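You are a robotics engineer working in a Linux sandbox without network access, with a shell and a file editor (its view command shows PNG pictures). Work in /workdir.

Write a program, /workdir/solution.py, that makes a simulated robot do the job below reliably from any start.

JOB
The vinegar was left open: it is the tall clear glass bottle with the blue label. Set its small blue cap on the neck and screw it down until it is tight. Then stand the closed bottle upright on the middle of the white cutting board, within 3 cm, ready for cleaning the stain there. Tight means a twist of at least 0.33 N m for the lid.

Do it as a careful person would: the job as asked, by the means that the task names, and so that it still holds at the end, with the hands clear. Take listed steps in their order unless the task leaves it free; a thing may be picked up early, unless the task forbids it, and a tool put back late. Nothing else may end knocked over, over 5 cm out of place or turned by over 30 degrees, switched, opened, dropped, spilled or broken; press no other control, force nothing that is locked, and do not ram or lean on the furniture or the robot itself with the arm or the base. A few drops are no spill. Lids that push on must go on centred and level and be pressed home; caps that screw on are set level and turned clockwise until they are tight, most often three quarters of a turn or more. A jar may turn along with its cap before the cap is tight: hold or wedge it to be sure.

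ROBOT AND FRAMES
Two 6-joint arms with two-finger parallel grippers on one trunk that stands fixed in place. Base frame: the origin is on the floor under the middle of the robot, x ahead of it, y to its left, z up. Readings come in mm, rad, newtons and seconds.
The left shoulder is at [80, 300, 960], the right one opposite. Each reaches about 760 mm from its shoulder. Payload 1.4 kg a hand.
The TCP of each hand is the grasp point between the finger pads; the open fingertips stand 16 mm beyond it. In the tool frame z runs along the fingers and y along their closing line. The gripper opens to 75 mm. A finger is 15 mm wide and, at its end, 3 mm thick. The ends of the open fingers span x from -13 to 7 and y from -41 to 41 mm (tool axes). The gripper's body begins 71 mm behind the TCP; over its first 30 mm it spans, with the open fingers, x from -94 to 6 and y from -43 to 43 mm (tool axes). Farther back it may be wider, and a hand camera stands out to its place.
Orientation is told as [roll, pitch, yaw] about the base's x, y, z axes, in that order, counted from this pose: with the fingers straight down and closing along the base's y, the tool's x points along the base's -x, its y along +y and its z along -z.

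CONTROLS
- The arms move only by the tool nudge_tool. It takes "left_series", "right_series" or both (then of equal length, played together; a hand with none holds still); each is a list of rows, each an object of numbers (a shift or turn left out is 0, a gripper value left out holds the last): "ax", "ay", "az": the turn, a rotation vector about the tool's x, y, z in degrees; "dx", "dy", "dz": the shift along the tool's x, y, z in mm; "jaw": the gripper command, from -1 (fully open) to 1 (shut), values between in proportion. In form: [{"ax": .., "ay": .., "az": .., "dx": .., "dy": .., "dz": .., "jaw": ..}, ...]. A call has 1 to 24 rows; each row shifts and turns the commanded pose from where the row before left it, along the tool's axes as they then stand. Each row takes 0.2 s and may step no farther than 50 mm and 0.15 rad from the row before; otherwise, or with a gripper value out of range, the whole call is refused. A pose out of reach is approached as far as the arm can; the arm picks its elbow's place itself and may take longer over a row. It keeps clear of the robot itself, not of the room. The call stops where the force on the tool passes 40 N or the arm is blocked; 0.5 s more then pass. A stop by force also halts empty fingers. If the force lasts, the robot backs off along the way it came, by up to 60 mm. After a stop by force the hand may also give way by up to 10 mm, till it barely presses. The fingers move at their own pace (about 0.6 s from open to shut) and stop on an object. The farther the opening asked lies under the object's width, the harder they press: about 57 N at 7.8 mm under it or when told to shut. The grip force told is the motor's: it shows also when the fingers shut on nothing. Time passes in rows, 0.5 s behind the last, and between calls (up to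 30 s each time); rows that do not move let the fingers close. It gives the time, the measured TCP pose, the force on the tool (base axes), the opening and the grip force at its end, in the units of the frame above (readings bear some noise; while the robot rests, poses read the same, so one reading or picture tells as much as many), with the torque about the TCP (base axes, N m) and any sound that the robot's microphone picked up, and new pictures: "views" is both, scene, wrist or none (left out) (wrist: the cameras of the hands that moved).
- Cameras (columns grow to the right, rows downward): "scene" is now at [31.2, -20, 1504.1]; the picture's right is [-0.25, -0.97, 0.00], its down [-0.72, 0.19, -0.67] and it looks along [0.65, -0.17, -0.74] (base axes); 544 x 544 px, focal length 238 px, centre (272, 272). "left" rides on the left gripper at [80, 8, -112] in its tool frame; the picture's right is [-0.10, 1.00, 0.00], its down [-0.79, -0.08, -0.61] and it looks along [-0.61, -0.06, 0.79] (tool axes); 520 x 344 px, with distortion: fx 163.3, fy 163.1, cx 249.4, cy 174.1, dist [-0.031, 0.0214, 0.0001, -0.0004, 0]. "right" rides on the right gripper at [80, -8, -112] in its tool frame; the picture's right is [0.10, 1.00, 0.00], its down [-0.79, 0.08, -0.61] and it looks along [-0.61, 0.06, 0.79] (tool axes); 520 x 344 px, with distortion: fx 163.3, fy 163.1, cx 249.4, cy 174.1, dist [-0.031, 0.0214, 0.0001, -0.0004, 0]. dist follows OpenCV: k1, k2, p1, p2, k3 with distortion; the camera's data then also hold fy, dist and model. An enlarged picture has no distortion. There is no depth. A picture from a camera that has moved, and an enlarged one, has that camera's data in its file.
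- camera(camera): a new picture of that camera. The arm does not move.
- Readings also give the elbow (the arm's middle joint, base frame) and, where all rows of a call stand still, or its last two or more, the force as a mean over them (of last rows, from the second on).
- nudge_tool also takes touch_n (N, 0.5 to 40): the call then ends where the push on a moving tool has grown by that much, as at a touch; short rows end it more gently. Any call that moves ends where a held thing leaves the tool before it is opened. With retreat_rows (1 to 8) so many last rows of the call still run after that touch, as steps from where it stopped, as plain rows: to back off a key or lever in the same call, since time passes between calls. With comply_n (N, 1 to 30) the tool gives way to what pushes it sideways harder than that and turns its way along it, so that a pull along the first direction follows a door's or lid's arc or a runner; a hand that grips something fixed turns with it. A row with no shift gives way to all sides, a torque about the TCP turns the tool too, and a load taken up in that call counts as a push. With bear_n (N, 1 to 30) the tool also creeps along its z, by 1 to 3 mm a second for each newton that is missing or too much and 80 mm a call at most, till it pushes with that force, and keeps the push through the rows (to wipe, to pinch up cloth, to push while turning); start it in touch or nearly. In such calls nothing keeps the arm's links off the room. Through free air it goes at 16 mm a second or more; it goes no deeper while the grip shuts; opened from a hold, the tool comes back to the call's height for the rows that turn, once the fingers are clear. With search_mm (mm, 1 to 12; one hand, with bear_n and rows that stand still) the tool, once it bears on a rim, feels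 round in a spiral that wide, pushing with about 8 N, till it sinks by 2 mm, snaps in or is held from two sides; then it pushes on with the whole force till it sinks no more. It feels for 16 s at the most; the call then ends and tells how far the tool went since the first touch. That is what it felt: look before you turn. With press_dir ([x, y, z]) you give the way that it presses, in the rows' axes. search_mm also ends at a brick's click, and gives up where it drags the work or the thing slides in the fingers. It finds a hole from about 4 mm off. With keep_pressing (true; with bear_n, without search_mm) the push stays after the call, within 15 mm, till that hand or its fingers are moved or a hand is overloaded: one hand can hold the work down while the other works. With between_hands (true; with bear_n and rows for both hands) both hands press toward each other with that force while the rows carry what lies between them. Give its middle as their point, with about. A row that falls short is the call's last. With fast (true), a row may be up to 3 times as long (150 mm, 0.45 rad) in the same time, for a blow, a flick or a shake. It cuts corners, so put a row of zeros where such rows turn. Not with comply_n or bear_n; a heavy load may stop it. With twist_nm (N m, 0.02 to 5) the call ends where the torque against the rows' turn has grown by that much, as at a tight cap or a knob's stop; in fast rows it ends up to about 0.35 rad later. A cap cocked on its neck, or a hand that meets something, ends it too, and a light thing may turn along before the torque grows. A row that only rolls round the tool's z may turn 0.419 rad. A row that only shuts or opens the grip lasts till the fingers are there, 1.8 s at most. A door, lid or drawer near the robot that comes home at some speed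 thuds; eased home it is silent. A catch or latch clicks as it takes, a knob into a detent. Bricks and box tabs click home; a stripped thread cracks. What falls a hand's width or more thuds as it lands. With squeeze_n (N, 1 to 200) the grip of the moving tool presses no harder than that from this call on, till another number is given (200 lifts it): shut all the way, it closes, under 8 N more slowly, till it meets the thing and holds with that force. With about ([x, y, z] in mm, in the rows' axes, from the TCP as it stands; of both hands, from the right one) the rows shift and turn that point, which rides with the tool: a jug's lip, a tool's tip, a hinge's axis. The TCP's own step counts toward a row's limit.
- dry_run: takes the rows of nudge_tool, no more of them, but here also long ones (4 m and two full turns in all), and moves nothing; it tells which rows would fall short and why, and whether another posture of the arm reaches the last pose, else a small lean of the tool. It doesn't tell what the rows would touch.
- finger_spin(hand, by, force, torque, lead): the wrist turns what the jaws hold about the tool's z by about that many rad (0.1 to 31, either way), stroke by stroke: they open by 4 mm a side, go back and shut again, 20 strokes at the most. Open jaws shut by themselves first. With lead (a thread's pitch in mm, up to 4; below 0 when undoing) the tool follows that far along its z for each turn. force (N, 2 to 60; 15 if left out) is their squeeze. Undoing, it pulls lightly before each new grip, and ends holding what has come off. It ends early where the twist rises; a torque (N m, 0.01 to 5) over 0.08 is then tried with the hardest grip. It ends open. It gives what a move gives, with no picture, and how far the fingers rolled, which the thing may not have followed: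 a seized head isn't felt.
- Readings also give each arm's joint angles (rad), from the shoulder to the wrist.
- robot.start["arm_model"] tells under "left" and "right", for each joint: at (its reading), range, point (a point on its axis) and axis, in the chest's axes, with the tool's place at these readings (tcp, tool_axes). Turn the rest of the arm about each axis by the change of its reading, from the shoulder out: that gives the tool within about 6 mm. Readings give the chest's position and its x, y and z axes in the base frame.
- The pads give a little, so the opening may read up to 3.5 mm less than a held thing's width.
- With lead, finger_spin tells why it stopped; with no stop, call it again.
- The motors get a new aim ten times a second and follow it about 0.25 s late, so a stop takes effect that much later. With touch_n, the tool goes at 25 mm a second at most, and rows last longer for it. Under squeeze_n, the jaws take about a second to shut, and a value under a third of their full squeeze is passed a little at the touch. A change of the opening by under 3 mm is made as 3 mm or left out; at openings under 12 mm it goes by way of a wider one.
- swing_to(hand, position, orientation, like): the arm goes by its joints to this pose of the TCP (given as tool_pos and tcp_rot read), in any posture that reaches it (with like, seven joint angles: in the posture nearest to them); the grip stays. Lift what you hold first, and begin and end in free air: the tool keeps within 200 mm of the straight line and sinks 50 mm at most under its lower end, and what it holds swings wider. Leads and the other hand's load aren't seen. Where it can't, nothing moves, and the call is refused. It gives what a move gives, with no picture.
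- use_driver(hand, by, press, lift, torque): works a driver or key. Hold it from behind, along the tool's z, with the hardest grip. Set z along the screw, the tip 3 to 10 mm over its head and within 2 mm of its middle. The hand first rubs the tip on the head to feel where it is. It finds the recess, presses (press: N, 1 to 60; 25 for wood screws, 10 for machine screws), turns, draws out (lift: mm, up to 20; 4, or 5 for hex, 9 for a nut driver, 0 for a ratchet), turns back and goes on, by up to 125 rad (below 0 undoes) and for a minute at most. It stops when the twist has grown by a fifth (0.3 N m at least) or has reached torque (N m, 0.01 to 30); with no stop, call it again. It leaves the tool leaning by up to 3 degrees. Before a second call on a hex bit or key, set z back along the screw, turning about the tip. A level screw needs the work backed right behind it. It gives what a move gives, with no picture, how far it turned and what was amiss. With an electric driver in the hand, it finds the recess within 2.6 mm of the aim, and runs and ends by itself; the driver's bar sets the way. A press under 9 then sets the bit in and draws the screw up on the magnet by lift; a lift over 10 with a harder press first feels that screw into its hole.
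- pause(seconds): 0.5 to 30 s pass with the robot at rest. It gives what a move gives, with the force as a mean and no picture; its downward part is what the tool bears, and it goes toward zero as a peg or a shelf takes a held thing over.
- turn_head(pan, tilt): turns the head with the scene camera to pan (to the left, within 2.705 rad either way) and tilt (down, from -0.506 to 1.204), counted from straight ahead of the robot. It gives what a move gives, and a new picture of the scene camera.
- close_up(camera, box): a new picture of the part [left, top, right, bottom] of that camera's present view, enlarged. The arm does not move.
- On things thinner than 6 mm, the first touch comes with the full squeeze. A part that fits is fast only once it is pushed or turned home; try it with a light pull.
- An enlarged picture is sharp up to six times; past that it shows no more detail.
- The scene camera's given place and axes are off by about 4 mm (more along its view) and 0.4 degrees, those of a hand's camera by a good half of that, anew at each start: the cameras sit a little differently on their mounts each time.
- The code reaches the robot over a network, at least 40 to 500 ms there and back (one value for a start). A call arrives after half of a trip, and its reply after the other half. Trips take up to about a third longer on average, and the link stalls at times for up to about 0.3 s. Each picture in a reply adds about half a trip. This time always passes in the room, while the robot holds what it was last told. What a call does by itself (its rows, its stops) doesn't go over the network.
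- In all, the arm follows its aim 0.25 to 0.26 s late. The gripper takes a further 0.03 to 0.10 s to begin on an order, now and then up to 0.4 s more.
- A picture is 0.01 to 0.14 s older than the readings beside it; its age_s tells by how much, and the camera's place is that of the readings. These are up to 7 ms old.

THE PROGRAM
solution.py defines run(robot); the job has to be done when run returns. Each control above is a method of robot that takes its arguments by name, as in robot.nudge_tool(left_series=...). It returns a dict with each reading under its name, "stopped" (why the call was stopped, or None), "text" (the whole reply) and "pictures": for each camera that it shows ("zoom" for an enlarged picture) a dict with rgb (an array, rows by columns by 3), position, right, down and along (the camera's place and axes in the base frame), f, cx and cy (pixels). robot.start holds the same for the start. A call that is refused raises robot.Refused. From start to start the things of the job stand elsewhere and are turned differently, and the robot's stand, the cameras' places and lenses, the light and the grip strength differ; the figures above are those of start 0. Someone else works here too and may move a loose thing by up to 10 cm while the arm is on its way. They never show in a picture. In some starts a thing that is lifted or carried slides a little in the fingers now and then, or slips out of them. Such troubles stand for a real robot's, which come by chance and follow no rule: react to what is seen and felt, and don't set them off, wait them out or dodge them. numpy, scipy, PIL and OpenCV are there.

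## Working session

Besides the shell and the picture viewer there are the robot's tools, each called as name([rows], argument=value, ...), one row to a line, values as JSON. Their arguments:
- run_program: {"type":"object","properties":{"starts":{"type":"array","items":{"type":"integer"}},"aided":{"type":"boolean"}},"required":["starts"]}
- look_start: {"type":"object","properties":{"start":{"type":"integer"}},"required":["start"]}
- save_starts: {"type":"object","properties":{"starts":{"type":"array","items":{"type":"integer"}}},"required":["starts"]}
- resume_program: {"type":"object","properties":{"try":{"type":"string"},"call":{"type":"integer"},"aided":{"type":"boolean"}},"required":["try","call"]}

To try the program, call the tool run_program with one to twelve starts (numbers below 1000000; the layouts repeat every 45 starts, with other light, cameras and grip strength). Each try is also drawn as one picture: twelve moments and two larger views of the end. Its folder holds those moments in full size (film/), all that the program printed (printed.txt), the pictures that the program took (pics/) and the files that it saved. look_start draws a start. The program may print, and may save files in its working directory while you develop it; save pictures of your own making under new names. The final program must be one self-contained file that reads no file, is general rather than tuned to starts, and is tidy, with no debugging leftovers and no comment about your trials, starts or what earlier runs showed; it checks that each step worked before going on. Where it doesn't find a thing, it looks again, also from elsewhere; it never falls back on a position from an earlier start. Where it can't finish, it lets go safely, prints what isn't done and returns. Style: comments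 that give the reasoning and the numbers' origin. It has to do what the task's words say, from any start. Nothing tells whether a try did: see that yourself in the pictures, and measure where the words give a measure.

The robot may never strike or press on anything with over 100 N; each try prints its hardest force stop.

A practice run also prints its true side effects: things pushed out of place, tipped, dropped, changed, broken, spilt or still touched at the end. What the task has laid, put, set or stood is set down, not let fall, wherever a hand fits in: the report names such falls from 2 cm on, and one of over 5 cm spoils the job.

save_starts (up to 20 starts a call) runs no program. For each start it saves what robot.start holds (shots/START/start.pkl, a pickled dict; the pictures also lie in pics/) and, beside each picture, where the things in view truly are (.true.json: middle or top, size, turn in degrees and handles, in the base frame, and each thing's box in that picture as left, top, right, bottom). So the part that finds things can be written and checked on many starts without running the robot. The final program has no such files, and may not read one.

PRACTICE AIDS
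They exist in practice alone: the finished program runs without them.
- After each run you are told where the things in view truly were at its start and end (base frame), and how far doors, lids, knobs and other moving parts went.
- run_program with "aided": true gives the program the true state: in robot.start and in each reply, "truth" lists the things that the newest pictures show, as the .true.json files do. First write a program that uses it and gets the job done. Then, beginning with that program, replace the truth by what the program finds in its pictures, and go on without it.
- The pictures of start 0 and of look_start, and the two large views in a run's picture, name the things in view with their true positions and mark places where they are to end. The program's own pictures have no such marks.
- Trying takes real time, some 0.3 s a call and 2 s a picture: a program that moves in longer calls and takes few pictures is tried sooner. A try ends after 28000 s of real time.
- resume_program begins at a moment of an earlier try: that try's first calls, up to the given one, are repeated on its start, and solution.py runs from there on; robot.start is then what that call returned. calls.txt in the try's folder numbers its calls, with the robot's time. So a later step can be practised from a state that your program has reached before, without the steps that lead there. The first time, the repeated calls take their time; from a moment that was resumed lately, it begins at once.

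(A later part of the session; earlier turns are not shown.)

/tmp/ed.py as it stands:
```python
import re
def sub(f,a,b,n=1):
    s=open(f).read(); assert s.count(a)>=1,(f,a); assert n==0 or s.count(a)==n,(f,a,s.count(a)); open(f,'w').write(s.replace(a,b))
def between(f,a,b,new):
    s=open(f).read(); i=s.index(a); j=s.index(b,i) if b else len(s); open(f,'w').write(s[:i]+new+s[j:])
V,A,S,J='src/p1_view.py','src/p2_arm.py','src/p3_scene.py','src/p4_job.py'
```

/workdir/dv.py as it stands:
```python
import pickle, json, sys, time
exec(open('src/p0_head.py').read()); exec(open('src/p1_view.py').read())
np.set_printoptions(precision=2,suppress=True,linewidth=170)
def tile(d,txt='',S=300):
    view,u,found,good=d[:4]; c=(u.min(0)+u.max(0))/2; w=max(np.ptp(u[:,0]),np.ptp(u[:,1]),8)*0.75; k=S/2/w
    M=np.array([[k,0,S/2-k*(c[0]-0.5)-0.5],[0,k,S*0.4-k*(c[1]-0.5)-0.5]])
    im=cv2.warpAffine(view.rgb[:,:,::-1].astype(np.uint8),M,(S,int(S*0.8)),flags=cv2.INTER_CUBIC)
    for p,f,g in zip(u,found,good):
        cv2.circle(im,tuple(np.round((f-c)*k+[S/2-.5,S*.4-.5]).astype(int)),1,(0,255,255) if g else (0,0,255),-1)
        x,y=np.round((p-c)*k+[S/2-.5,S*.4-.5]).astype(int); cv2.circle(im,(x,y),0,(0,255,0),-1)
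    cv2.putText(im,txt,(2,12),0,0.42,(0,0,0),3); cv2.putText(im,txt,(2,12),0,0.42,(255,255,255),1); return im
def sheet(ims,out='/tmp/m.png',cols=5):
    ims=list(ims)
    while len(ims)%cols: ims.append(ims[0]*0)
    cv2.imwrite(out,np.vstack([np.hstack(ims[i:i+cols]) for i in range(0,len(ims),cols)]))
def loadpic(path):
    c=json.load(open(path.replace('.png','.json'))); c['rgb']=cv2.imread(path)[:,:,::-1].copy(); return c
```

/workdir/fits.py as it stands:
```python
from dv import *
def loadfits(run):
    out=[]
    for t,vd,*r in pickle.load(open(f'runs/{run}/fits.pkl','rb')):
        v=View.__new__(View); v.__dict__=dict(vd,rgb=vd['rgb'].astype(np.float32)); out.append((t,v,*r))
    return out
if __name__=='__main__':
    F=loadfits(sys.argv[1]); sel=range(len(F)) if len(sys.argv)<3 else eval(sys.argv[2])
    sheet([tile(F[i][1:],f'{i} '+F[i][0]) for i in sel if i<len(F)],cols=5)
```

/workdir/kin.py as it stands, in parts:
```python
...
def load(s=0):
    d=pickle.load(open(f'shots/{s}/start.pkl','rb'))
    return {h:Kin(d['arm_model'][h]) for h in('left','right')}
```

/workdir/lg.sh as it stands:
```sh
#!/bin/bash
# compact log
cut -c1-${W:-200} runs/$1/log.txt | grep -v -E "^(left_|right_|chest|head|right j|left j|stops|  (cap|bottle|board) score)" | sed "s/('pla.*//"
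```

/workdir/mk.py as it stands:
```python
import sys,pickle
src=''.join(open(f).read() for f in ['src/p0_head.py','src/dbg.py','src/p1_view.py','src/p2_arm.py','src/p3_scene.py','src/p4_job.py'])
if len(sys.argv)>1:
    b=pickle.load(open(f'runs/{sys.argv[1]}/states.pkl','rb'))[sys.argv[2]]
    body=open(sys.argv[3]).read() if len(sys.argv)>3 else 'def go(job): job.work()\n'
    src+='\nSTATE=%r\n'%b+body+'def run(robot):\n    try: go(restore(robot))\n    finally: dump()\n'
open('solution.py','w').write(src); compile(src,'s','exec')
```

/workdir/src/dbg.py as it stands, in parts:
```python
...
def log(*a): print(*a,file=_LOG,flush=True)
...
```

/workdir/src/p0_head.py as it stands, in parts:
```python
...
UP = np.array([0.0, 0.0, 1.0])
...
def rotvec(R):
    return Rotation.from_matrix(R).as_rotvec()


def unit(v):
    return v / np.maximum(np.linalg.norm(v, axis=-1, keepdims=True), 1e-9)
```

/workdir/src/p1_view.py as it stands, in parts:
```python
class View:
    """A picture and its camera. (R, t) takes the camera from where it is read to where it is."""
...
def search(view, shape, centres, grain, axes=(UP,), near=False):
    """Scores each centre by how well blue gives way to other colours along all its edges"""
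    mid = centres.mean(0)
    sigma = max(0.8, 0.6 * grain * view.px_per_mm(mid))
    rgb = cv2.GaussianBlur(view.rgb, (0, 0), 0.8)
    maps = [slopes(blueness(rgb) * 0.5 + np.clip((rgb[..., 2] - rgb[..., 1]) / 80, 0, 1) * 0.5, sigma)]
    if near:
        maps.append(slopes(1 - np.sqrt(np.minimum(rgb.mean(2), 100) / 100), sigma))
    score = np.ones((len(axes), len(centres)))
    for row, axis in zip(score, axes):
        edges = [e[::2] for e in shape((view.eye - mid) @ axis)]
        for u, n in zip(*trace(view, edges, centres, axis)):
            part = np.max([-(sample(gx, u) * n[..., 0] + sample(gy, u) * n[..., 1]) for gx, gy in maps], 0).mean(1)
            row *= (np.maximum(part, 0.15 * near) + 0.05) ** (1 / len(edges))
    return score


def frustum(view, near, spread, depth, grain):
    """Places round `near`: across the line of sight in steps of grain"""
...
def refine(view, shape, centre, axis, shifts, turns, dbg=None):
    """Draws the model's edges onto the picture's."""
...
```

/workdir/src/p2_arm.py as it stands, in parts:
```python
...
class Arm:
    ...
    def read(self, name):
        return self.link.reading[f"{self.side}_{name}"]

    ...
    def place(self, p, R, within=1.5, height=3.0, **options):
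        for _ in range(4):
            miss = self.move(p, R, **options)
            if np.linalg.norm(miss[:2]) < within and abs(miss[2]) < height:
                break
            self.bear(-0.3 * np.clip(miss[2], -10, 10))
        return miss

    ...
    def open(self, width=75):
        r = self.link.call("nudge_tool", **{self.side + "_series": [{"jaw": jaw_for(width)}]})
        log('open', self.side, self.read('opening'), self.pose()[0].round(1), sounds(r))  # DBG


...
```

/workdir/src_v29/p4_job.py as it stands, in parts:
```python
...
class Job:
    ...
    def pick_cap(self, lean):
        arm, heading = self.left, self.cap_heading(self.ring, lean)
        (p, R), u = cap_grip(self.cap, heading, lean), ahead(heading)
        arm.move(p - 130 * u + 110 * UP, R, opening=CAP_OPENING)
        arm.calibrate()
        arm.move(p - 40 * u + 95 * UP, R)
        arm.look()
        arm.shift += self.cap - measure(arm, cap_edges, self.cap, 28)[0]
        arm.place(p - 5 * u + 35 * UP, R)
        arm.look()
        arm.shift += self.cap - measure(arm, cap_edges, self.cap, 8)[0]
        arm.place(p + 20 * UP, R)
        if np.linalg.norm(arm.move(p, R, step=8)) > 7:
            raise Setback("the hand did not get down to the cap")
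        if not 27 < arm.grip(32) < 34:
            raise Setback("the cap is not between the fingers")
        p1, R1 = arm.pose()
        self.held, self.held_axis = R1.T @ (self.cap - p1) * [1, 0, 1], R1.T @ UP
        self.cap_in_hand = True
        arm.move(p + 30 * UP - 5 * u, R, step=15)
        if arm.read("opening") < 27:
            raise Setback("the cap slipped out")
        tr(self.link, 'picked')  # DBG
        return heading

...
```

```bash
cd /workdir; cat > /tmp/a.py <<'E'
import sys,glob; sys.path.insert(0,'.')
from fits import *
F=loadfits('030_start1')
zoom=[(f,json.load(open(f))) for f in sorted(glob.glob(f'runs/030_start1/pics/*_zoom.json'))]
for i in (4,5,6,7,8,11,12):
    v=F[i][1]
    f,z=min(zoom,key=lambda fz:np.abs(cv2.imread(fz[0][:-4]+'png')[:,:,::-1].astype(float)-v.rgb).mean() if cv2.imread(fz[0][:-4]+'png').shape==v.rgb.shape else 1e9)
    w=View(dict(z,rgb=v.rgb))
    print(i,f[-14:],w.eye,v.eye-w.eye,np.degrees(rotvec(v.axes.T@w.axes)))
E
python3 /tmp/a.py
```

```text
4 /051_zoom.json [ 416.4   77.  1070.7] [-17.54 -12.89   7.52] [-6.01 -4.77  2.49]
5 /055_zoom.json [ 425.6   74.7 1053.9] [-15.74 -13.94   6.27] [-5.98 -4.79  2.5 ]
6 /056_zoom.json [ 425.5   74.6 1053.8] [-15.73 -13.95   6.27] [-5.98 -4.79  2.5 ]
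7 /067_zoom.json [ 424.    77.7 1082.8] [-15.47 -15.63  -1.01] [-4.71 -5.41  3.32]
8 /068_zoom.json [ 425.6   76.7 1087.9] [-15.92 -15.12  -0.82] [-4.71 -5.41  3.32]
11 /096_zoom.json [ 409.6   80.6 1100.9] [-15.3  -16.12   2.69] [-5.27 -5.01  3.05]
12 /101_zoom.json [ 406.1   87.2 1085.8] [ -1.91 -25.38   2.35] [-5.22 -5.04  3.06]
```

```bash
cd /workdir; cat > /tmp/a.py <<'E'
import sys,glob,re; sys.path.insert(0,'.')
from fits import *
ims=[];n=0
for d in sorted(glob.glob('runs/030_*')):
    run=d[5:]; F=loadfits(run)
    old={int(m[1]):np.array(m[2].split(),float) for m in re.finditer(r'fit (\d+) \w+ \[([^\]]*)\]',open(d+'/log.txt').read())}
    for i,f in enumerate(F):
        v,name,near=f[1],f[7],f[8]
        if name in('held_cap_edges','seated_cap_edges'): continue
        shape=globals()[name]; sp=8 if np.abs(old[i]-near).max()<6 else 32; g=max(0.8,sp/16)
        C=frustum(v,near,sp,sp,g); s=search(v,shape,C,g,near=True)[0]; D=[]
        c,a,parts=refine(v,shape,C[s.argmax()],UP,20*np.eye(3),np.zeros((0,3)),dbg=D); n+=1
        if np.linalg.norm(c-old[i])>1.5 or parts.mean()<0.8 or s.max()<0.6:
            print(run,i,name,sp,c-old[i],'%.2f'%s.max(),parts); ims.append(tile(D[0],f'{run} {i}',S=300))
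print(n); sheet(ims[:25],cols=5)
E
time python3 /tmp/a.py
```

```text
030_start1 8 ring_edges 8 [-0.    0.01 -0.21] 0.53 [0.71 1.   0.07 0.9 ]
030_start1 11 ring_edges 32 [-23.78   1.37   6.49] 0.61 [0.21 0.   0.57 1.  ]
030_start1 16 screwed_cap_edges 32 [-7.21 -0.79 -0.89] 0.82 [1.   0.79 0.9 ]
030_start12 7 cap_edges 8 [-1.06  0.19  1.74] 0.53 [0.93 0.9  0.36 0.9 ]
030_start14 5 cap_edges 8 [-0.  0. -0.] 0.59 [1.   0.9  0.79 1.  ]
030_start3 11 screwed_cap_edges 8 [-1.5   0.34 -0.27] 0.76 [1. 1. 1.]
030_start3 16 screwed_cap_edges 8 [-1.55  0.11 -0.35] 0.82 [1.   0.93 1.  ]
030_start3 17 screwed_cap_edges 8 [-2.89  0.28 -0.65] 0.72 [1. 1. 1.]
030_start3 18 screwed_cap_edges 8 [-2.43  0.3  -0.54] 0.71 [1. 1. 1.]
030_start3 19 screwed_cap_edges 8 [-4.9   0.49 -1.24] 0.72 [1. 1. 1.]
030_start7 2 ring_edges 32 [0.59 3.63 1.63] 0.70 [1.  1.  1.  0.8]
030_start7 5 cap_edges 8 [ 0. -0. -0.] 0.58 [0.71 0.9  0.93 1.  ]
030_start8 8 ring_edges 8 [ 2.77 -0.2  -0.33] 0.69 [1.   1.   0.93 1.  ]
154
real	0m7.873s
user	0m7.722s
sys	0m0.227s
```

View /tmp/m.png

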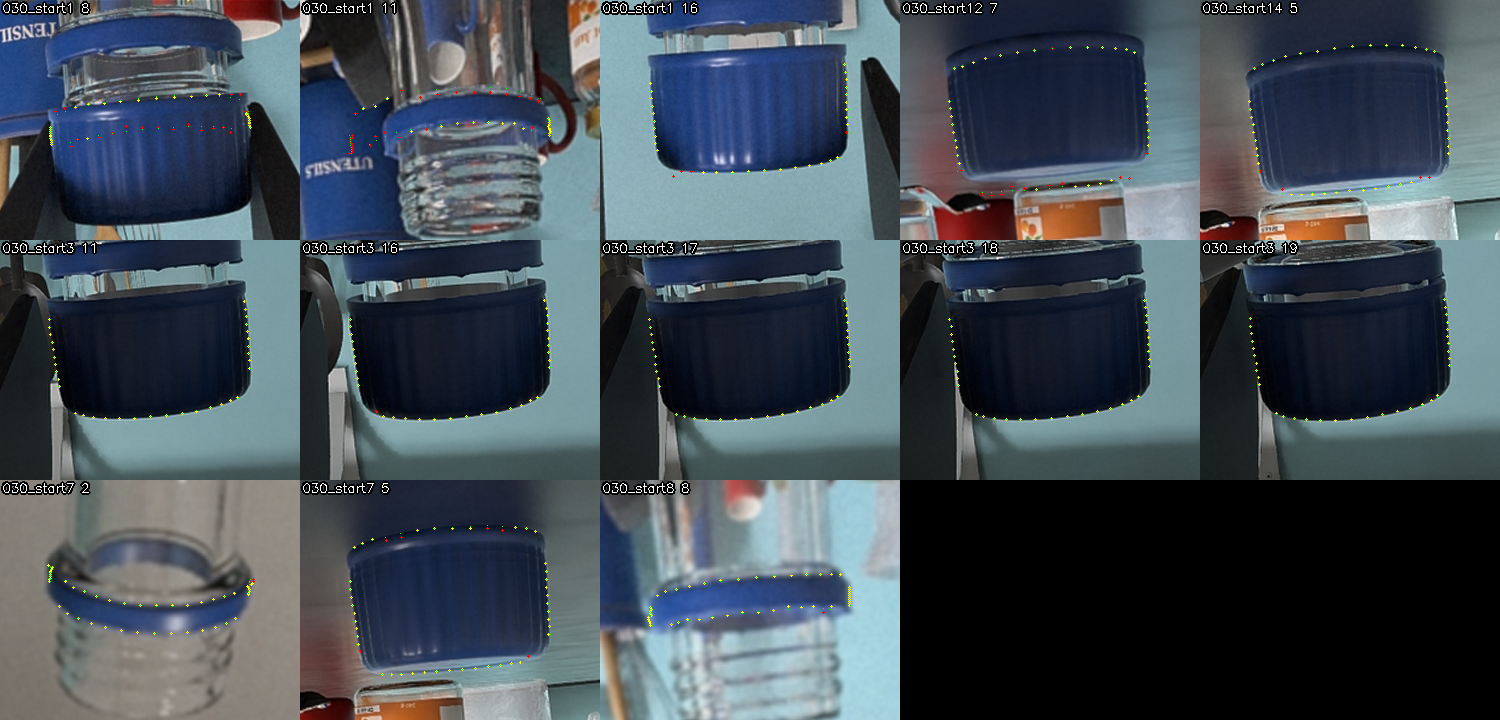

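```bash
cd /workdir; cat > /tmp/e1.py <<'E'
exec(open('/tmp/ed.py').read())
sub(V,'    if near:\n','    if near and shape is not ring_edges:\n')
sub(J,'arm.place(p - 5 * u + 35 * UP, R)','arm.place(p - 5 * u + 55 * UP, R)')
E
python3 /tmp/e1.py; python3 mk.py; cat > /tmp/a.py <<'E'
import sys,glob,re; sys.path.insert(0,'.')
from fits import *
for d in sorted(glob.glob('runs/030_*')):
    run=d[5:]; F=loadfits(run); out=[]
    old={int(m[1]):np.array(m[2].split(),float) for m in re.finditer(r'fit (\d+) \w+ \[([^\]]*)\]',open(d+'/log.txt').read())}
    for i,f in enumerate(F):
        v,name,near=f[1],f[7],f[8]
        if name=='ring_edges' and i and F[i-1][7]=='seated_cap_edges': ring=old[i]
        if name=='screwed_cap_edges' and np.linalg.norm(v.eye-near)<160 and abs(v.eye[2]-near[2])<40:
            C=frustum(v,near,8,8,0.8); s=search(v,screwed_cap_edges,C,0.8,near=True)[0]
            c,a,parts=refine(v,screwed_cap_edges,C[s.argmax()],UP,20*np.eye(3),np.zeros((0,3)))
            u=unit((near-v.eye)*[1,1,0]); out.append('%.1f/%.1f'%((old[i]-ring)@u,(c-ring)@u))
    print(run,*out)
E
python3 /tmp/a.py
```

```text
030_start1 5.6/5.6 0.8/0.5 0.5/0.4 1.9/1.9
030_start11 1.4/0.5 1.1/0.3 1.1/0.2 1.5/0.5
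030_start12 -0.5/-0.7 -0.1/-0.0 0.4/-0.1 -0.1/-0.1
030_start14 0.5/-0.1 0.3/0.0 -0.4/-0.4 1.0/1.0
030_start15 0.5/0.2 0.0/-0.2 0.9/0.8 0.7/0.7
030_start3 1.7/0.2 0.3/0.5 6.9/5.4 8.2/5.3 7.2/4.7 9.9/5.0
030_start7 0.9/0.2 1.0/0.2 1.6/1.0 2.3/2.1
030_start8 1.2/1.2 0.6/0.6 1.2/1.1 1.2/1.5
```

run_program(starts=[16,17,18,20,21,22,23,25,26,27,29,30], aided=true)

```text
start 16: the program ran to its end; ended at 342 s after 232 calls; force stops 0; side effects: none; picture: runs/031_start16/film.png
truly, at the start (base frame, mm): condiment bottle middle [710.0, 73.0, 966.0], turned 101.0 degrees; board top [668.0, -190.0, 861.0], turned -95.0 degrees; lid middle [620.0, 130.0, 859.0], turned -90.0 degrees; plastic board middle [668.0, -190.0, 855.0], turned -95.0 degrees
truly, at the end (base frame, mm): condiment bottle middle [673.0, -186.0, 977.0], turned 70.0 degrees; board top [668.0, -190.0, 861.0], turned -95.0 degrees
truly, parts that move: kettle switch turns from 0 (shut) to 14 (open) degrees: 0 at the start, 0 to 0 on the way, 0 at the end; right pot cupboard door turns from 0 (shut) to 108 (open) degrees: 0 at the start, 0 to 0 on the way, 0 at the end; top drawer unit drawer slides from 0 (shut) to 663 (open) mm: 0 at the start, 0 to 0 on the way, 0 at the end; second drawer unit drawer slides from 0 (shut) to 663 (open) mm: 0 at the start, 0 to 0 on the way, 0 at the end
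Done

start 17: the program ran to its end; ended at 274 s after 230 calls; force stops 0; side effects: none; picture: runs/031_start17/film.png
truly, at the start (base frame, mm): condiment bottle middle [636.0, 47.0, 966.0], turned 72.0 degrees; board top [565.0, -293.0, 861.0], turned -71.0 degrees; plastic board middle [565.0, -293.0, 855.0], turned -71.0 degrees; lid middle [570.0, 130.0, 859.0], turned -90.0 degrees; top drawer unit drawer middle [773.0, -390.0, 726.0], slid to 0.0 (shut 0.0, open 663.0); left pot cupboard door middle [489.0, 359.0, 460.0], turned to 0.0 degrees (shut 0.0, open 108.0)
truly, at the end (base frame, mm): condiment bottle middle [562.0, -293.0, 977.0], turned 29.0 degrees; board top [565.0, -293.0, 861.0], turned -71.0 degrees; lid middle [562.0, -293.0, 1089.0], turned -42.0 degrees; plastic board middle [565.0, -293.0, 855.0], turned -71.0 degrees
truly, parts that move: top drawer unit drawer slides from 0 (shut) to 663 (open) mm: 0 at the start, 0 to 0 on the way, 0 at the end; left pot cupboard door turns from 0 (shut) to 108 (open) degrees: 0 at the start, 0 to 0 on the way, 0 at the end; kettle switch turns from 0 (shut) to 14 (open) degrees: 0 at the start, 0 to 0 on the way, 0 at the end; right pot cupboard door turns from 0 (shut) to 108 (open) degrees: 0 at the start, 0 to 0 on the way, 0 at the end; second drawer unit drawer slides from 0 (shut) to 663 (open) mm: 0 at the start, 0 to 0 on the way, 0 at the end
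Done

start 18: the program ran to its end; ended at 319 s after 256 calls; force stops 0; side effects: none; picture: runs/031_start18/film.png
truly, at the start (base frame, mm): condiment bottle middle [706.0, 101.0, 966.0], turned -155.0 degrees; board top [597.0, -217.0, 861.0], turned 96.0 degrees; plastic board middle [597.0, -217.0, 855.0], turned 96.0 degrees; lid middle [620.0, 130.0, 859.0], turned -90.0 degrees
truly, at the end (base frame, mm): condiment bottle middle [602.0, -219.0, 977.0], turned 168.0 degrees; board top [597.0, -217.0, 861.0], turned 96.0 degrees; lid middle [602.0, -219.0, 1089.0], turned -28.0 degrees
truly, parts that move: kettle switch turns from 0 (shut) to 14 (open) degrees: 0 at the start, 0 to 0 on the way, 0 at the end; right pot cupboard door turns from 0 (shut) to 108 (open) degrees: 0 at the start, 0 to 0 on the way, 0 at the end; top drawer unit drawer slides from 0 (shut) to 663 (open) mm: 0 at the start, 0 to 0 on the way, 0 at the end
Done

start 20: the program ran to its end; ended at 291 s after 249 calls; force stops 0; side effects: none; picture: runs/031_start20/film.png
truly, at the start (base frame, mm): condiment bottle middle [646.0, 63.0, 966.0], turned -67.0 degrees; board top [629.0, -232.0, 861.0], turned 90.0 degrees; lid middle [570.0, 180.0, 859.0], turned -90.0 degrees; plastic board middle [629.0, -232.0, 855.0], turned 90.0 degrees; top drawer unit drawer middle [773.0, -340.0, 726.0], slid to 0.0 (shut 0.0, open 663.0); left pot cupboard door middle [489.0, 409.0, 460.0], turned to 0.0 degrees (shut 0.0, open 108.0)
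truly, at the end (base frame, mm): condiment bottle middle [639.0, -230.0, 977.0], turned -88.0 degrees; board top [629.0, -232.0, 861.0], turned 90.0 degrees
truly, parts that move: top drawer unit drawer slides from 0 (shut) to 663 (open) mm: 0 at the start, 0 to 0 on the way, 0 at the end; left pot cupboard door turns from 0 (shut) to 108 (open) degrees: 0 at the start, 0 to 0 on the way, 0 at the end; kettle switch turns from 0 (shut) to 14 (open) degrees: 0 at the start, 0 to 0 on the way, 0 at the end; right pot cupboard door turns from 0 (shut) to 108 (open) degrees: 0 at the start, 0 to 0 on the way, 0 at the end; second drawer unit drawer slides from 0 (shut) to 663 (open) mm: 0 at the start, 0 to 0 on the way, 0 at the end
Done

start 21: the program ran to its end; ended at 280 s after 229 calls; force stops 0; side effects: none; picture: runs/031_start21/film.png
truly, at the start (base frame, mm): condiment bottle middle [694.0, 125.0, 966.0], turned -95.0 degrees; board top [587.0, -270.0, 861.0], turned -93.0 degrees; plastic board middle [587.0, -270.0, 855.0], turned -93.0 degrees; lid middle [620.0, 180.0, 859.0], turned -90.0 degrees
truly, at the end (base frame, mm): condiment bottle middle [592.0, -266.0, 977.0], turned -133.0 degrees; board top [587.0, -270.0, 861.0], turned -93.0 degrees; plastic board middle [587.0, -270.0, 855.0], turned -93.0 degrees; lid middle [592.0, -266.0, 1089.0], turned -28.0 degrees
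truly, parts that move: kettle switch turns from 0 (shut) to 14 (open) degrees: 0 at the start, 0 to 0 on the way, 0 at the end; right pot cupboard door turns from 0 (shut) to 108 (open) degrees: 0 at the start, 0 to 0 on the way, 0 at the end; top drawer unit drawer slides from 0 (shut) to 663 (open) mm: 0 at the start, 0 to 0 on the way, 0 at the end; second drawer unit drawer slides from 0 (shut) to 663 (open) mm: 0 at the start, 0 to 0 on the way, 0 at the end
Done

start 22: the program ran to its end; ended at 322 s after 274 calls; force stops 0; side effects: none; picture: runs/031_start22/film.png
truly, at the start (base frame, mm): condiment bottle middle [657.0, 46.0, 966.0], turned 157.0 degrees; board top [665.0, -176.0, 861.0], turned -91.0 degrees; lid middle [620.0, 180.0, 859.0], turned -90.0 degrees; plastic board middle [665.0, -176.0, 855.0], turned -91.0 degrees
truly, at the end (base frame, mm): condiment bottle middle [666.0, -177.0, 977.0], turned 132.0 degrees; board top [665.0, -176.0, 861.0], turned -91.0 degrees
truly, parts that move: kettle switch turns from 0 (shut) to 14 (open) degrees: 0 at the start, 0 to 0 on the way, 0 at the end; right pot cupboard door turns from 0 (shut) to 108 (open) degrees: 0 at the start, 0 to 0 on the way, 0 at the end; left pot cupboard door turns from 0 (shut) to 108 (open) degrees: 0 at the start, 0 to 0 on the way, 0 at the end; top drawer unit drawer slides from 0 (shut) to 663 (open) mm: 0 at the start, 0 to 0 on the way, 0 at the end; second drawer unit drawer slides from 0 (shut) to 663 (open) mm: 0 at the start, 0 to 0 on the way, 0 at the end
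Done

start 23: the program ran to its end; ended at 213 s after 183 calls; force stops 0; side effects: none; picture: runs/031_start23/film.png
truly, at the start (base frame, mm): condiment bottle middle [600.0, 53.0, 966.0], turned 163.0 degrees; board top [590.0, -180.0, 861.0], turned -90.0 degrees; lid middle [570.0, 180.0, 859.0], turned -90.0 degrees; plastic board middle [590.0, -180.0, 855.0], turned -90.0 degrees; top drawer unit drawer middle [773.0, -340.0, 726.0], slid to 0.0 (shut 0.0, open 663.0); left pot cupboard door middle [489.0, 409.0, 460.0], turned to 0.0 degrees (shut 0.0, open 108.0)
truly, at the end (base frame, mm): condiment bottle middle [591.0, -178.0, 977.0], turned 141.0 degrees; board top [590.0, -180.0, 861.0], turned -90.0 degrees
truly, parts that move: top drawer unit drawer slides from 0 (shut) to 663 (open) mm: 0 at the start, 0 to 0 on the way, 0 at the end; left pot cupboard door turns from 0 (shut) to 108 (open) degrees: 0 at the start, 0 to 0 on the way, 0 at the end; kettle switch turns from 0 (shut) to 14 (open) degrees: 0 at the start, 0 to 0 on the way, 0 at the end; right pot cupboard door turns from 0 (shut) to 108 (open) degrees: 0 at the start, 0 to 0 on the way, 0 at the end; second drawer unit drawer slides from 0 (shut) to 663 (open) mm: 0 at the start, 0 to 0 on the way, 0 at the end
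Done

start 25: the program ran to its end; ended at 259 s after 184 calls; force stops 0; side effects: none; picture: runs/031_start25/film.png
truly, at the start (base frame, mm): condiment bottle middle [564.0, 53.0, 966.0], turned 57.0 degrees; board top [626.0, -156.0, 861.0], turned 90.0 degrees; lid middle [620.0, 180.0, 859.0], turned -90.0 degrees; plastic board middle [626.0, -156.0, 855.0], turned 90.0 degrees
truly, at the end (base frame, mm): condiment bottle middle [630.0, -157.0, 977.0], turned 37.0 degrees; board top [626.0, -156.0, 861.0], turned 90.0 degrees
truly, parts that move: kettle switch turns from 0 (shut) to 14 (open) degrees: 0 at the start, 0 to 0 on the way, 0 at the end; right pot cupboard door turns from 0 (shut) to 108 (open) degrees: 0 at the start, 0 to 0 on the way, 0 at the end; top drawer unit drawer slides from 0 (shut) to 663 (open) mm: 0 at the start, 0 to 0 on the way, 0 at the end
Done

start 26: the program ran to its end; ended at 354 s after 240 calls; force stops 0; side effects: none; picture: runs/031_start26/film.png
truly, at the start (base frame, mm): condiment bottle middle [704.0, 56.0, 966.0], turned -16.0 degrees; board top [665.0, -174.0, 861.0], turned 98.0 degrees; lid middle [670.0, 180.0, 859.0], turned -90.0 degrees; plastic board middle [665.0, -174.0, 855.0], turned 98.0 degrees
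truly, at the end (base frame, mm): condiment bottle middle [668.0, -175.0, 977.0], turned -31.0 degrees; board top [665.0, -174.0, 861.0], turned 98.0 degrees
truly, parts that move: kettle switch turns from 0 (shut) to 14 (open) degrees: 0 at the start, 0 to 0 on the way, 0 at the end; right pot cupboard door turns from 0 (shut) to 108 (open) degrees: 0 at the start, 0 to 0 on the way, 0 at the end; top drawer unit drawer slides from 0 (shut) to 663 (open) mm: 0 at the start, 0 to 0 on the way, 0 at the end
Done

start 27: the program ran to its end; ended at 373 s after 261 calls; force stops 0; side effects: none; picture: runs/031_start27/film.png
truly, at the start (base frame, mm): condiment bottle middle [754.0, 22.0, 966.0], turned -35.0 degrees; board top [698.0, -286.0, 861.0], turned 99.0 degrees; plastic board middle [698.0, -286.0, 855.0], turned 99.0 degrees; lid middle [670.0, 130.0, 859.0], turned -90.0 degrees
truly, at the end (base frame, mm): condiment bottle middle [698.0, -287.0, 977.0], turned -68.0 degrees; board top [698.0, -286.0, 861.0], turned 99.0 degrees
truly, parts that move: kettle switch turns from 0 (shut) to 14 (open) degrees: 0 at the start, 0 to 0 on the way, 0 at the end; right pot cupboard door turns from 0 (shut) to 108 (open) degrees: 0 at the start, 0 to 0 on the way, 0 at the end; left pot cupboard door turns from 0 (shut) to 108 (open) degrees: 0 at the start, 0 to 0 on the way, 0 at the end; top drawer unit drawer slides from 0 (shut) to 663 (open) mm: 0 at the start, 0 to 0 on the way, 0 at the end; second drawer unit drawer slides from 0 (shut) to 663 (open) mm: 0 at the start, 0 to 0 on the way, 0 at the end
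Done

start 29: the program ran to its end; ended at 254 s after 219 calls; force stops 0; side effects: none; picture: runs/031_start29/film.png
truly, at the start (base frame, mm): condiment bottle middle [692.0, 113.0, 966.0], turned 31.0 degrees; board top [601.0, -122.0, 861.0], turned -102.0 degrees; lid middle [620.0, 230.0, 859.0], turned -90.0 degrees; plastic board middle [601.0, -122.0, 855.0], turned -102.0 degrees
truly, at the end (base frame, mm): condiment bottle middle [608.0, -123.0, 977.0], turned 7.0 degrees; board top [601.0, -122.0, 861.0], turned -102.0 degrees
truly, parts that move: kettle switch turns from 0 (shut) to 14 (open) degrees: 0 at the start, 0 to 0 on the way, 0 at the end; top drawer unit drawer slides from 0 (shut) to 663 (open) mm: 0 at the start, 0 to 0 on the way, 0 at the end; right pot cupboard door turns from 0 (shut) to 108 (open) degrees: 0 at the start, 0 to 0 on the way, 0 at the end
Done

start 30: the program ran to its end; ended at 267 s after 228 calls; force stops 0; side effects: none; picture: runs/031_start30/film.png
truly, at the start (base frame, mm): condiment bottle middle [669.0, 110.0, 966.0], turned 174.0 degrees; board top [620.0, -226.0, 861.0], turned -67.0 degrees; plastic board middle [620.0, -226.0, 855.0], turned -67.0 degrees; lid middle [620.0, 180.0, 859.0], turned -90.0 degrees
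truly, at the end (base frame, mm): condiment bottle middle [621.0, -221.0, 977.0], turned 141.0 degrees; board top [620.0, -226.0, 861.0], turned -67.0 degrees; lid middle [621.0, -221.0, 1089.0], turned -36.0 degrees; plastic board middle [620.0, -226.0, 855.0], turned -67.0 degrees
truly, parts that move: kettle switch turns from 0 (shut) to 14 (open) degrees: 0 at the start, 0 to 0 on the way, 0 at the end; right pot cupboard door turns from 0 (shut) to 108 (open) degrees: 0 at the start, 0 to 0 on the way, 0 at the end; top drawer unit drawer slides from 0 (shut) to 663 (open) mm: 0 at the start, 0 to 0 on the way, 0 at the end; second drawer unit drawer slides from 0 (shut) to 663 (open) mm: 0 at the start, 0 to 0 on the way, 0 at the end
Done
```

```bash
cd /workdir; cat > ev2.sh <<'E'
#!/bin/bash
# one line per run + setbacks
for d in "$@"; do for f in runs/$d*/; do echo "$(basename $f): $(grep -E '^(== CK|  seated|  closed|  span)' $f/log.txt | sed -E 's/== CK //; s/ call [0-9]+//; s/fetch \[.*\]/fetch/; s/^  //; s/(\.[0-9])[0-9]+/\1/g; s/ +/ /g; s/^seated$//' | tr '\n' ' ')"; grep -E "^SETBACK|TRUE setback|MISS|thud|crack|click" $f/log.txt | sed "s/('pla.*//" | cut -c1-150 | sed 's/^/     /'; done; done
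E
chmod +x ev2.sh; ./ev2.sh 031
```

```text
031_start16: fetch close pick span 80 15 -55 seated? [ 0.4 -0.2 14.7] 0.1  closed? [-0.3 0.1 11.1] [1.4 0.3 ] deliver 
031_start17: fetch close pick span 80 15 -55 seated? [ 0.8 -0.1 14.7] 0.7  closed? [-1.9 0.1 10.9] [1.0 0.3] deliver 
031_start18: fetch close pick span 80 10 -60 seated? [ 1.4 0.3 16.6] 10.1 seated? [ 1.7 -0.3 15.2] 1.0  closed? [-0.2 0.1 11.4] [1.0 0.4] deliver 
     100 129s l [ 573.   12. 1087.] h-9 l55 e [0.5 0.9 0.2] a [-1.7 -3.6 -0.3] ld 0.1 Fz -4.0 Tz -0.02 o 30.8 el 0.47 MISS 10 
     105 132s l [ 570.   14. 1110.] h-10 l57 e [-2.7  2.1  1.6] a [-1.1 -2.5 -0.6] ld 0.1 Fz 3.6 Tz 0.06 o 30.8 el 0.47 MISS 8 
031_start20: fetch close pick span 80 15 -55 seated? [ 0.5 -0.2 14.6] 0.6  closed? [ 0.2 0.0 11.5] [1.1 0.1] deliver setback deliver 
     SETBACK the right hand was stopped: stopped (right hand): the held thing left the tool; the commanded pose is now the measured one
        TRUE setback ('con', [597.0, 73.0, 967.0], -65.0, 0) ('lid', [597.0, 72.0, 1078.0], 1.0, 0) 
031_start21: fetch close pick span 80 15 -55 seated? [ 1.2 -0.3 15.3 ] 1.1  closed? [-0.9 0.3 11.5] [1.0 0.6] deliver 
031_start22: pick fetch close pick span 80 15 -55 seated? [ 6.9 -3.5 24.7] 9.8 seated? [-0.6 0.0 13.7] 2.6  closed? [ 0.8 0.1 11.3] [1.1 0.1] deliver 
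031_start23: close pick span 80 15 -55 seated? [ 1.0 -0.1 14.7] 0.2  closed? [ 0.3 0.3 11.3] [1.2 0.7] deliver 
031_start25: close pick span 80 15 -55 seated? [ 0.1 -0.1 14.3] 1.0  closed? [-0.8 0.0 11.1] [1.8 0.2] deliver 
031_start26: fetch close pick span 70 5 -60 seated? [ 0.9 -0.3 14.6] 0.1  closed? [-2.6 1.0 11.4] [0.5 0.4] deliver 
031_start27: pick fetch close pick span 70 5 -55 seated? [ 1.1 -0.5 14.4] 0.5  closed? [ 0.7 -0.6 11.7] [ 0.3 -0.3] deliver 
031_start29: fetch close pick span 80 15 -55 seated? [-1.4 0.3 14.5] 0.5  closed? [ 0.3 -0.0 11.4] [0.8 0.0] deliver 
031_start30: fetch close pick span 70 5 -65 seated? [ 1.0 -0.4 14.8] 0.2  closed? [-1.0 0.4 11.4] [0.8 0.4] deliver 
```

```bash
cd /workdir; for s in 18 22; do ./lg.sh 031_start$s | sed -n '/span/,/CK seated/p' | grep -v "^cal" | cut -c1-140; done
```

```text
  span 80 10 -60
87 112s l [ 564.  130. 1114.] h0 l65 e [-0.9  0.2 -1.5] a [ 0.2  0.  -0. ] ld -0.0 Fz -3.0 Tz -0.07 o 30.8   
88 114s l [ 554.   12. 1123.] h-8 l73 e [-0.8 -0.9 -0.1] a [ 0.2  0.  -0.1] ld -0.0 Fz -2.8 Tz -0.05 o 30.8   
  fit 6 ring [ 575.57   11.26 1067.63] [0.57 1.26 1.63] [0. 0.] 0.77 [1.   1.   0.86 1.  ]
91 117s l [ 564.   12. 1103.] h-8 l72 e [-1.8  0.7 -4.1] a [ 0.4  0.5 -0. ] ld -0.0 Fz 0.9 Tz 0.04 o 30.8   
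92 118s l [ 567.   10. 1110.] h-8 l73 e [ 0.5 -1.3  3. ] a [-0.2 -0.4 -0.1] ld 0.1 Fz 1.7 Tz 0.05 o 30.8   
  fit 7 held_cap [ 571.23    8.9  1106.44] [-0.34 -0.38  0.94] [-21.85   3.18] 0.72 [0.71 1.   0.71 1.  ]
  held [ 2.18 -0.43  5.55] [-0.77 -0.   -0.63]
  fit 8 ring [ 575.33   12.39 1065.54] [ 0.33  2.39 -0.46] [0. 0.] 0.76 [0.79 1.   0.79 1.  ]
96 121s l [ 567.   12. 1106.] h-8 l59 e [-0.7  0.3  1.1] a [-0.2 -0.2 -0.2] ld 0.1 Fz -4.0 Tz 0.01 o 30.8 el 0.68  
   TRUE above ('con', [577.0, 11.0, 966.0], -168.0, 0) ('lid', [572.0, 11.0, 1100.0], -98.0, 6) 
98 123s l [ 566.   12. 1099.] h-8 l59 e [-1.1  0.3  3.7] a [-0.3 -0.5  0. ] ld 0.1 Fz 4.4 Tz -0.05 o 30.8   
99 126s l [ 568.   12. 1098.] h-8 l59 e [-7.2  1.5  5. ] a [ 0.5  0.2 -0.3] ld 0.1 Fz -1.2 Tz 0.05 o 30.8 el 0.71  
100 129s l [ 573.   12. 1087.] h-9 l55 e [0.5 0.9 0.2] a [-1.7 -3.6 -0.3] ld 0.1 Fz -4.0 Tz -0.02 o 30.8 el 0.47 MISS 10 
  fit 9 seated_cap [ 575.77   10.7  1079.95] [-0.08  0.02 -1.92] [10.19 -0.34] 0.78 [1. 1. 1. 1.]
  held [ 3.79 -0.37  6.6 ] [-0.9  -0.   -0.43]
  fit 10 ring [ 574.29   10.39 1063.32] [-0.64  0.57 -2.47] [0. 0.] 0.70 [0.71 1.   0.93 1.  ]
  seated? [ 1.48  0.31 16.63] 10.19765000896152
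   TRUE seated ('con', [577.0, 11.0, 966.0], -168.0, 0) ('lid', [578.0, 11.0, 1083.0], -98.0, 10) 
105 132s l [ 570.   14. 1110.] h-10 l57 e [-2.7  2.1  1.6] a [-1.1 -2.5 -0.6] ld 0.1 Fz 3.6 Tz 0.06 o 30.8 el 0.47 MISS 8 
106 134s l [ 565.   12. 1106.] h-8 l73 e [-0.5  0.4 -2.1] a [0.2 0.2 0.1] ld 0.1 Fz 3.2 Tz -0.02 o 30.8   
  fit 11 held_cap [ 571.5    10.8  1100.87] [ 0.95 -0.15  0.53] [-8.03  0.94] 0.74 [1. 1. 1. 1.]
  held [ 3.   -0.39  7.36] [-0.9  -0.   -0.43]
  fit 12 ring [ 573.64    7.99 1066.88] [-1.36 -2.01  0.88] [0. 0.] 0.77 [0.86 0.9  0.79 1.  ]
110 136s l [ 566.   11. 1104.] h-8 l73 e [ 0.6 -0.5 -1.2] a [-0.  -0.1 -0.1] ld 0.1 Fz -2.2 Tz -0.09 o 30.8   
   TRUE above ('con', [577.0, 11.0, 967.0], -168.0, 0) ('lid', [571.0, 11.0, 1099.0], -98.0, 8) 
112 138s l [ 565.   13. 1097.] h-8 l72 e [-0.2  1.2  1. ] a [-0.1 -0.1  0.3] ld 0.1 Fz 3.8 Tz -0.03 o 30.8   
113 141s l [ 572.   13. 1090.] h-8 l72 e [-1.   1.8 -3.5] a [0.5 0.6 0.1] ld 0.1 Fz -2.0 Tz 0.01 o 30.8   
114 144s l [ 572.   12. 1085.] h-8 l65 e [ 2.   0.8 -2.5] a [-0.  -0.2  0.4] ld 0.1 Fz -1.7 Tz -0.04 o 30.8   
  fit 13 seated_cap [ 577.32   10.64 1078.98] [ 0.26 -0.23 -0.09] [-1.02  0.08] 0.76 [1. 1. 1. 1.]
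  held [ 2.95 -0.58  7.66] [-0.9  -0.   -0.44]
  fit 14 ring [ 575.58   10.95 1063.76] [ 0.61  1.12 -2.02] [0. 0.] 0.77 [0.93 1.   0.86 1.  ]
  seated? [ 1.74 -0.31 15.21] 1.026828834637143
   TRUE seated ('con', [577.0, 11.0, 967.0], -168.0, 0) ('lid', [576.0, 11.0, 1081.0], -97.0, 0) 
== CK seated call 118
  span 80 15 -55
111 133s l [ 546.  276. 1116.] h-5 l65 e [0.1 0.7 0.1] a [-0.  -0.1  0.2] ld 0.2 Fz -2.7 Tz 0.04 o 30.8   
112 135s l [ 573.   87. 1122.] h-8 l73 e [-0.8  1.1 -0.1] a [0.1 0.2 0.1] ld 0.2 Fz -2.3 Tz -0.06 o 30.8   
  fit 8 ring [ 598.18   86.56 1066.96] [5.68 3.06 0.96] [0. 0.] 0.73 [1.   1.   0.93 1.  ]
115 137s l [ 586.   84. 1111.] h-8 l74 e [ 1.4 -0.7  4.9] a [-0.3 -0.8  0. ] ld 0.2 Fz 0.5 Tz 0.05 o 30.8   
116 139s l [ 583.   84. 1104.] h-8 l73 e [-1.7 -0.5 -2. ] a [0.1 0.4 0.1] ld 0.0 Fz -0.5 Tz 0.03 o 30.8   
117 140s l [ 585.   84. 1111.] h-8 l74 e [ 1.2 -0.5  4.6] a [-0.4 -0.8  0.1] ld 0.1 Fz 0.7 Tz 0.02 o 30.8   
118 142s l [ 583.   83. 1102.] h-8 l72 e [-1.4 -1.2 -4.4] a [ 0.3  0.5 -0. ] ld -0.0 Fz 1.4 Tz 0.0 o 30.8   
  fit 9 held_cap [ 584.69   82.89 1098.46] [-2.46  0.04  0.36] [-17.73   2.36] 0.72 [0.79 1.   0.64 1.  ]
  held [ 2.6  -0.3   2.74] [-0.81  0.   -0.58]
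  fit 10 ring [ 590.63   85.08 1065.32] [-1.87  1.58 -0.68] [0. 0.] 0.76 [0.93 1.   0.86 1.  ]
122 144s l [ 587.   84. 1102.] h-8 l62 e [-0.5 -0.4 -1.8] a [-0.1 -0.   0. ] ld 0.1 Fz -6.3 Tz 0.03 o 30.8   
   TRUE above ('con', [588.0, 83.0, 967.0], 157.0, 0) ('lid', [585.0, 82.0, 1098.0], -91.0, 3) 
124 146s l [ 587.   83. 1097.] h-8 l63 e [-0.7 -1.3  3.2] a [-0.3 -0.7  0.1] ld 0.1 Fz 4.9 Tz -0.05 o 30.8   
125 149s l [ 595.   82. 1096.] h-8 l63 e [ 0.3 -1.5  3.6] a [-0.1 -0.6 -0. ] ld 0.1 Fz -1.4 Tz 0.09 o 30.8   
126 152s l [ 596.   82. 1095.] h-8 l57 e [ 4.6 -1.8  9.8] a [-0.6 -2.3  0. ] ld 0.1 Fz -2.1 Tz -0.07 o 30.8   
  fit 11 seated_cap [ 598.36   81.29 1089.81] [ 1.09 -0.35 -1.56] [ 9.85 -1.02] 0.76 [1.   1.   1.   0.83]
  held [ 3.28 -0.49  4.53] [-0.92  0.   -0.4 ]
  fit 12 ring [ 591.41   84.79 1065.04] [-1.02  1.46 -0.75] [0. 0.] 0.72 [1.   1.   0.71 1.  ]
  seated? [ 6.95 -3.5  24.77] 9.897570499459484
   TRUE seated ('con', [588.0, 83.0, 967.0], 157.0, 0) ('lid', [595.0, 80.0, 1092.0], -91.0, 8) 
131 154s l [ 597.   82. 1108.] h-8 l57 e [ 0.4 -0.4 -0.5] a [-0.  -0.3  0.2] ld 0.1 Fz -4.2 Tz 0.03 o 30.8 el 0.71  
132 155s l [ 586.   84. 1105.] h-8 l74 e [ 0.4 -0.9 -2.2] a [ 0.3  0.4 -0.1] ld 0.1 Fz 2.1 Tz -0.05 o 30.8   
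  fit 13 held_cap [ 587.71   83.42 1100.19] [-1.16  0.28 -0.09] [-10.89   1.43] 0.74 [1. 1. 1. 1.]
  held [ 3.7  -0.38  3.41] [-0.89  0.   -0.45]
  fit 14 ring [ 591.86   82.43 1066.85] [-0.64 -1.07  0.85] [0. 0.] 0.78 [1.   1.   0.93 1.  ]
136 158s l [ 588.   85. 1103.] h-8 l71 e [ 1.2  0.7 -2.3] a [ 0.2 -0.4  0.3] ld 0.1 Fz -3.5 Tz -0.01 o 30.8   
137 159s l [ 587.   84. 1105.] h-8 l71 e [ 0.5 -0.9  0.4] a [-0.1 -0.3  0.3] ld 0.2 Fz -3.4 Tz 0.02 o 30.8   
   TRUE above ('con', [588.0, 83.0, 967.0], 157.0, 0) ('lid', [586.0, 82.0, 1101.0], -91.0, 6) 
139 161s l [ 587.   86. 1095.] h-8 l71 e [ 0.7  1.5 -0.5] a [ 0.4 -0.1  0.1] ld 0.2 Fz -0.3 Tz 0.03 o 30.8   
140 164s l [ 590.   86. 1085.] h-8 l69 e [-3.7  2.5 -8.4] a [1.1 1.8 0.1] ld 0.2 Fz -1.2 Tz 0.04 o 30.8   
141 166s l [ 592.   85. 1084.] h-7 l63 e [ 0.3  0.8 -2.6] a [0.3 0.2 0.5] ld 0.2 Fz -4.0 Tz 0.06 o 30.8   
  fit 15 seated_cap [ 594.27   84.06 1078.45] [ 1.44 -0.26 -0.47] [ 2.61 -0.51] 0.77 [1.   1.   1.   0.83]
  held [ 3.44 -0.44  4.93] [-0.91  0.   -0.42]
  fit 16 ring [ 594.93   84.   1064.66] [ 2.46  0.68 -1.12] [0. 0.] 0.78 [1.   1.   0.93 1.  ]
  seated? [-0.66  0.06 13.79] 2.65960551872983
   TRUE seated ('con', [589.0, 83.0, 967.0], 157.0, 1) ('lid', [590.0, 82.0, 1081.0], -90.0, 1) 
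== CK seated call 145
```

```bash
cd /workdir; cat > /tmp/a.py <<'E'
import sys,glob,re; sys.path.insert(0,'.')
from fits import *
ims=[]
for d in sorted(glob.glob('runs/031_*')):
    run=d[5:]; F=loadfits(run)
    for i,f in enumerate(F):
        v,name,C,g,axes,shifts,turns=f[1],*f[7:13]
        if name not in('held_cap_edges','seated_cap_edges'): continue
        shape=globals()[name]; s=search(v,shape,C,g,axes,near=True); out=[]
        for k in (0,1,3,5,6):
            D=[]; c,a,parts=refine(v,shape,C[s[k].argmax()],axes[k],shifts,turns,dbg=D)
            out.append('%.2f %3.0f° %.2f|'%(s[k].max(),np.degrees(np.cross(axes[3],a)@unit(turns[0])),parts.mean()))
            if k in(0,3) and (run,i) in (('031_start18',7),('031_start22',9)): ims.append(tile(D[0],f'{run} {i} {k}',S=400))
        print(run,'%2d'%i,name[:6],*out)
sheet(ims,cols=4)
E
python3 /tmp/a.py
```

```text
031_start16  7 held_c 0.67 -12° 0.82| 0.68 -11° 0.57| 0.69  -0° 1.00| 0.55   1° 0.88| 0.53  10° 0.71|
031_start16  9 seated 0.69 -11° 0.77| 0.72  -0° 1.00| 0.75   0° 1.00| 0.50   8° 0.54| 0.47  10° 0.57|
031_start17  7 held_c 0.63 -13° 0.55| 0.63 -10° 0.55| 0.65   0° 1.00| 0.55   4° 0.84| 0.50   6° 0.75|
031_start17  9 seated 0.69  -1° 1.00| 0.72  -1° 1.00| 0.75  -0° 1.00| 0.49  10° 0.43| 0.46  12° 0.41|
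031_start18  7 held_c 0.72 -14° 0.86| 0.71 -10° 0.82| 0.72  -1° 0.96| 0.55  -0° 0.96| 0.52   6° 0.73|
031_start18  9 seated 0.53  -7° 0.79| 0.60  -6° 0.79| 0.70   1° 0.77| 0.77  14° 1.00| 0.78  14° 1.00|
031_start18 11 held_c 0.73 -14° 0.89| 0.73 -10° 0.77| 0.74  -0° 1.00| 0.59   7° 0.80| 0.57   9° 0.77|
031_start18 13 seated 0.71 -11° 0.79| 0.73  -1° 1.00| 0.76  -0° 1.00| 0.50   0° 1.00| 0.46  13° 0.38|
031_start20  7 held_c 0.73 -13° 0.82| 0.73  -8° 0.88| 0.75  -1° 1.00| 0.54   2° 0.71| 0.52  14° 0.75|
031_start20  9 seated 0.72 -11° 0.79| 0.74   0° 0.96| 0.75   1° 1.00| 0.48   1° 1.00| 0.44  10° 0.66|
031_start21  7 held_c 0.71 -11° 0.74| 0.71 -11° 0.80| 0.73  -1° 1.00| 0.57   6° 0.80| 0.56   8° 0.73|
031_start21  9 seated 0.69 -12° 0.70| 0.73  -1° 1.00| 0.76  -0° 1.00| 0.51   1° 0.92| 0.46  12° 0.53|
031_start22  9 held_c 0.70 -11° 0.82| 0.72 -11° 0.86| 0.71  -2° 0.98| 0.57   2° 0.84| 0.50  11° 0.68|
031_start22 11 seated 0.52 -12° 0.77| 0.55  -8° 0.57| 0.72  11° 1.00| 0.76  12° 0.96| 0.71  12° 0.96|
031_start22 13 held_c 0.73 -15° 0.88| 0.73 -15° 0.86| 0.72  -3° 1.00| 0.51   8° 0.70| 0.49  10° 0.70|
031_start22 15 seated 0.70 -10° 0.77| 0.74   2° 0.96| 0.76   3° 0.96| 0.51   3° 0.92| 0.43  13° 0.39|
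031_start23  5 held_c 0.73 -13° 0.89| 0.75  -8° 0.86| 0.73  -2° 1.00| 0.51  -2° 1.00| 0.53  12° 0.73|
031_start23  7 seated 0.70 -10° 0.77| 0.73   0° 1.00| 0.77   1° 1.00| 0.52   1° 1.00| 0.46  12° 0.55|
031_start25  5 held_c 0.69 -16° 0.80| 0.70 -11° 0.75| 0.70  -1° 0.98| 0.52   1° 0.73| 0.50   3° 0.77|
031_start25  7 seated 0.70 -13° 0.80| 0.71   1° 1.00| 0.71   1° 1.00| 0.48   2° 0.96| 0.43   3° 0.58|
031_start26  7 held_c 0.74 -14° 0.91| 0.73 -10° 0.88| 0.74  -1° 1.00| 0.53   2° 0.75| 0.52   9° 0.70|
031_start26  9 seated 0.69 -11° 0.77| 0.71  -0° 1.00| 0.72  -0° 1.00| 0.47   9° 0.57| 0.44  14° 0.55|
031_start27  9 held_c 0.74 -14° 0.86| 0.73  -8° 0.84| 0.76  -1° 1.00| 0.55  -1° 1.00| 0.54   8° 0.70|
031_start27 11 seated 0.73 -10° 0.79| 0.76  -0° 1.00| 0.77   0° 1.00| 0.50   1° 1.00| 0.46  11° 0.50|
031_start29  7 held_c 0.63 -12° 0.79| 0.66 -10° 0.79| 0.69  -0° 1.00| 0.53   6° 0.77| 0.51   7° 0.73|
031_start29  9 seated 0.65  -0° 0.96| 0.67  -1° 0.96| 0.73   1° 0.92| 0.50   1° 0.96| 0.46  14° 0.42|
031_start30  7 held_c 0.65 -15° 0.93| 0.66 -11° 0.55| 0.71  -0° 1.00| 0.58   0° 1.00| 0.52   8° 0.71|
031_start30  9 seated 0.68  -1° 1.00| 0.73  -1° 1.00| 0.76   0° 1.00| 0.51   9° 0.61| 0.51  11° 0.47|
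```

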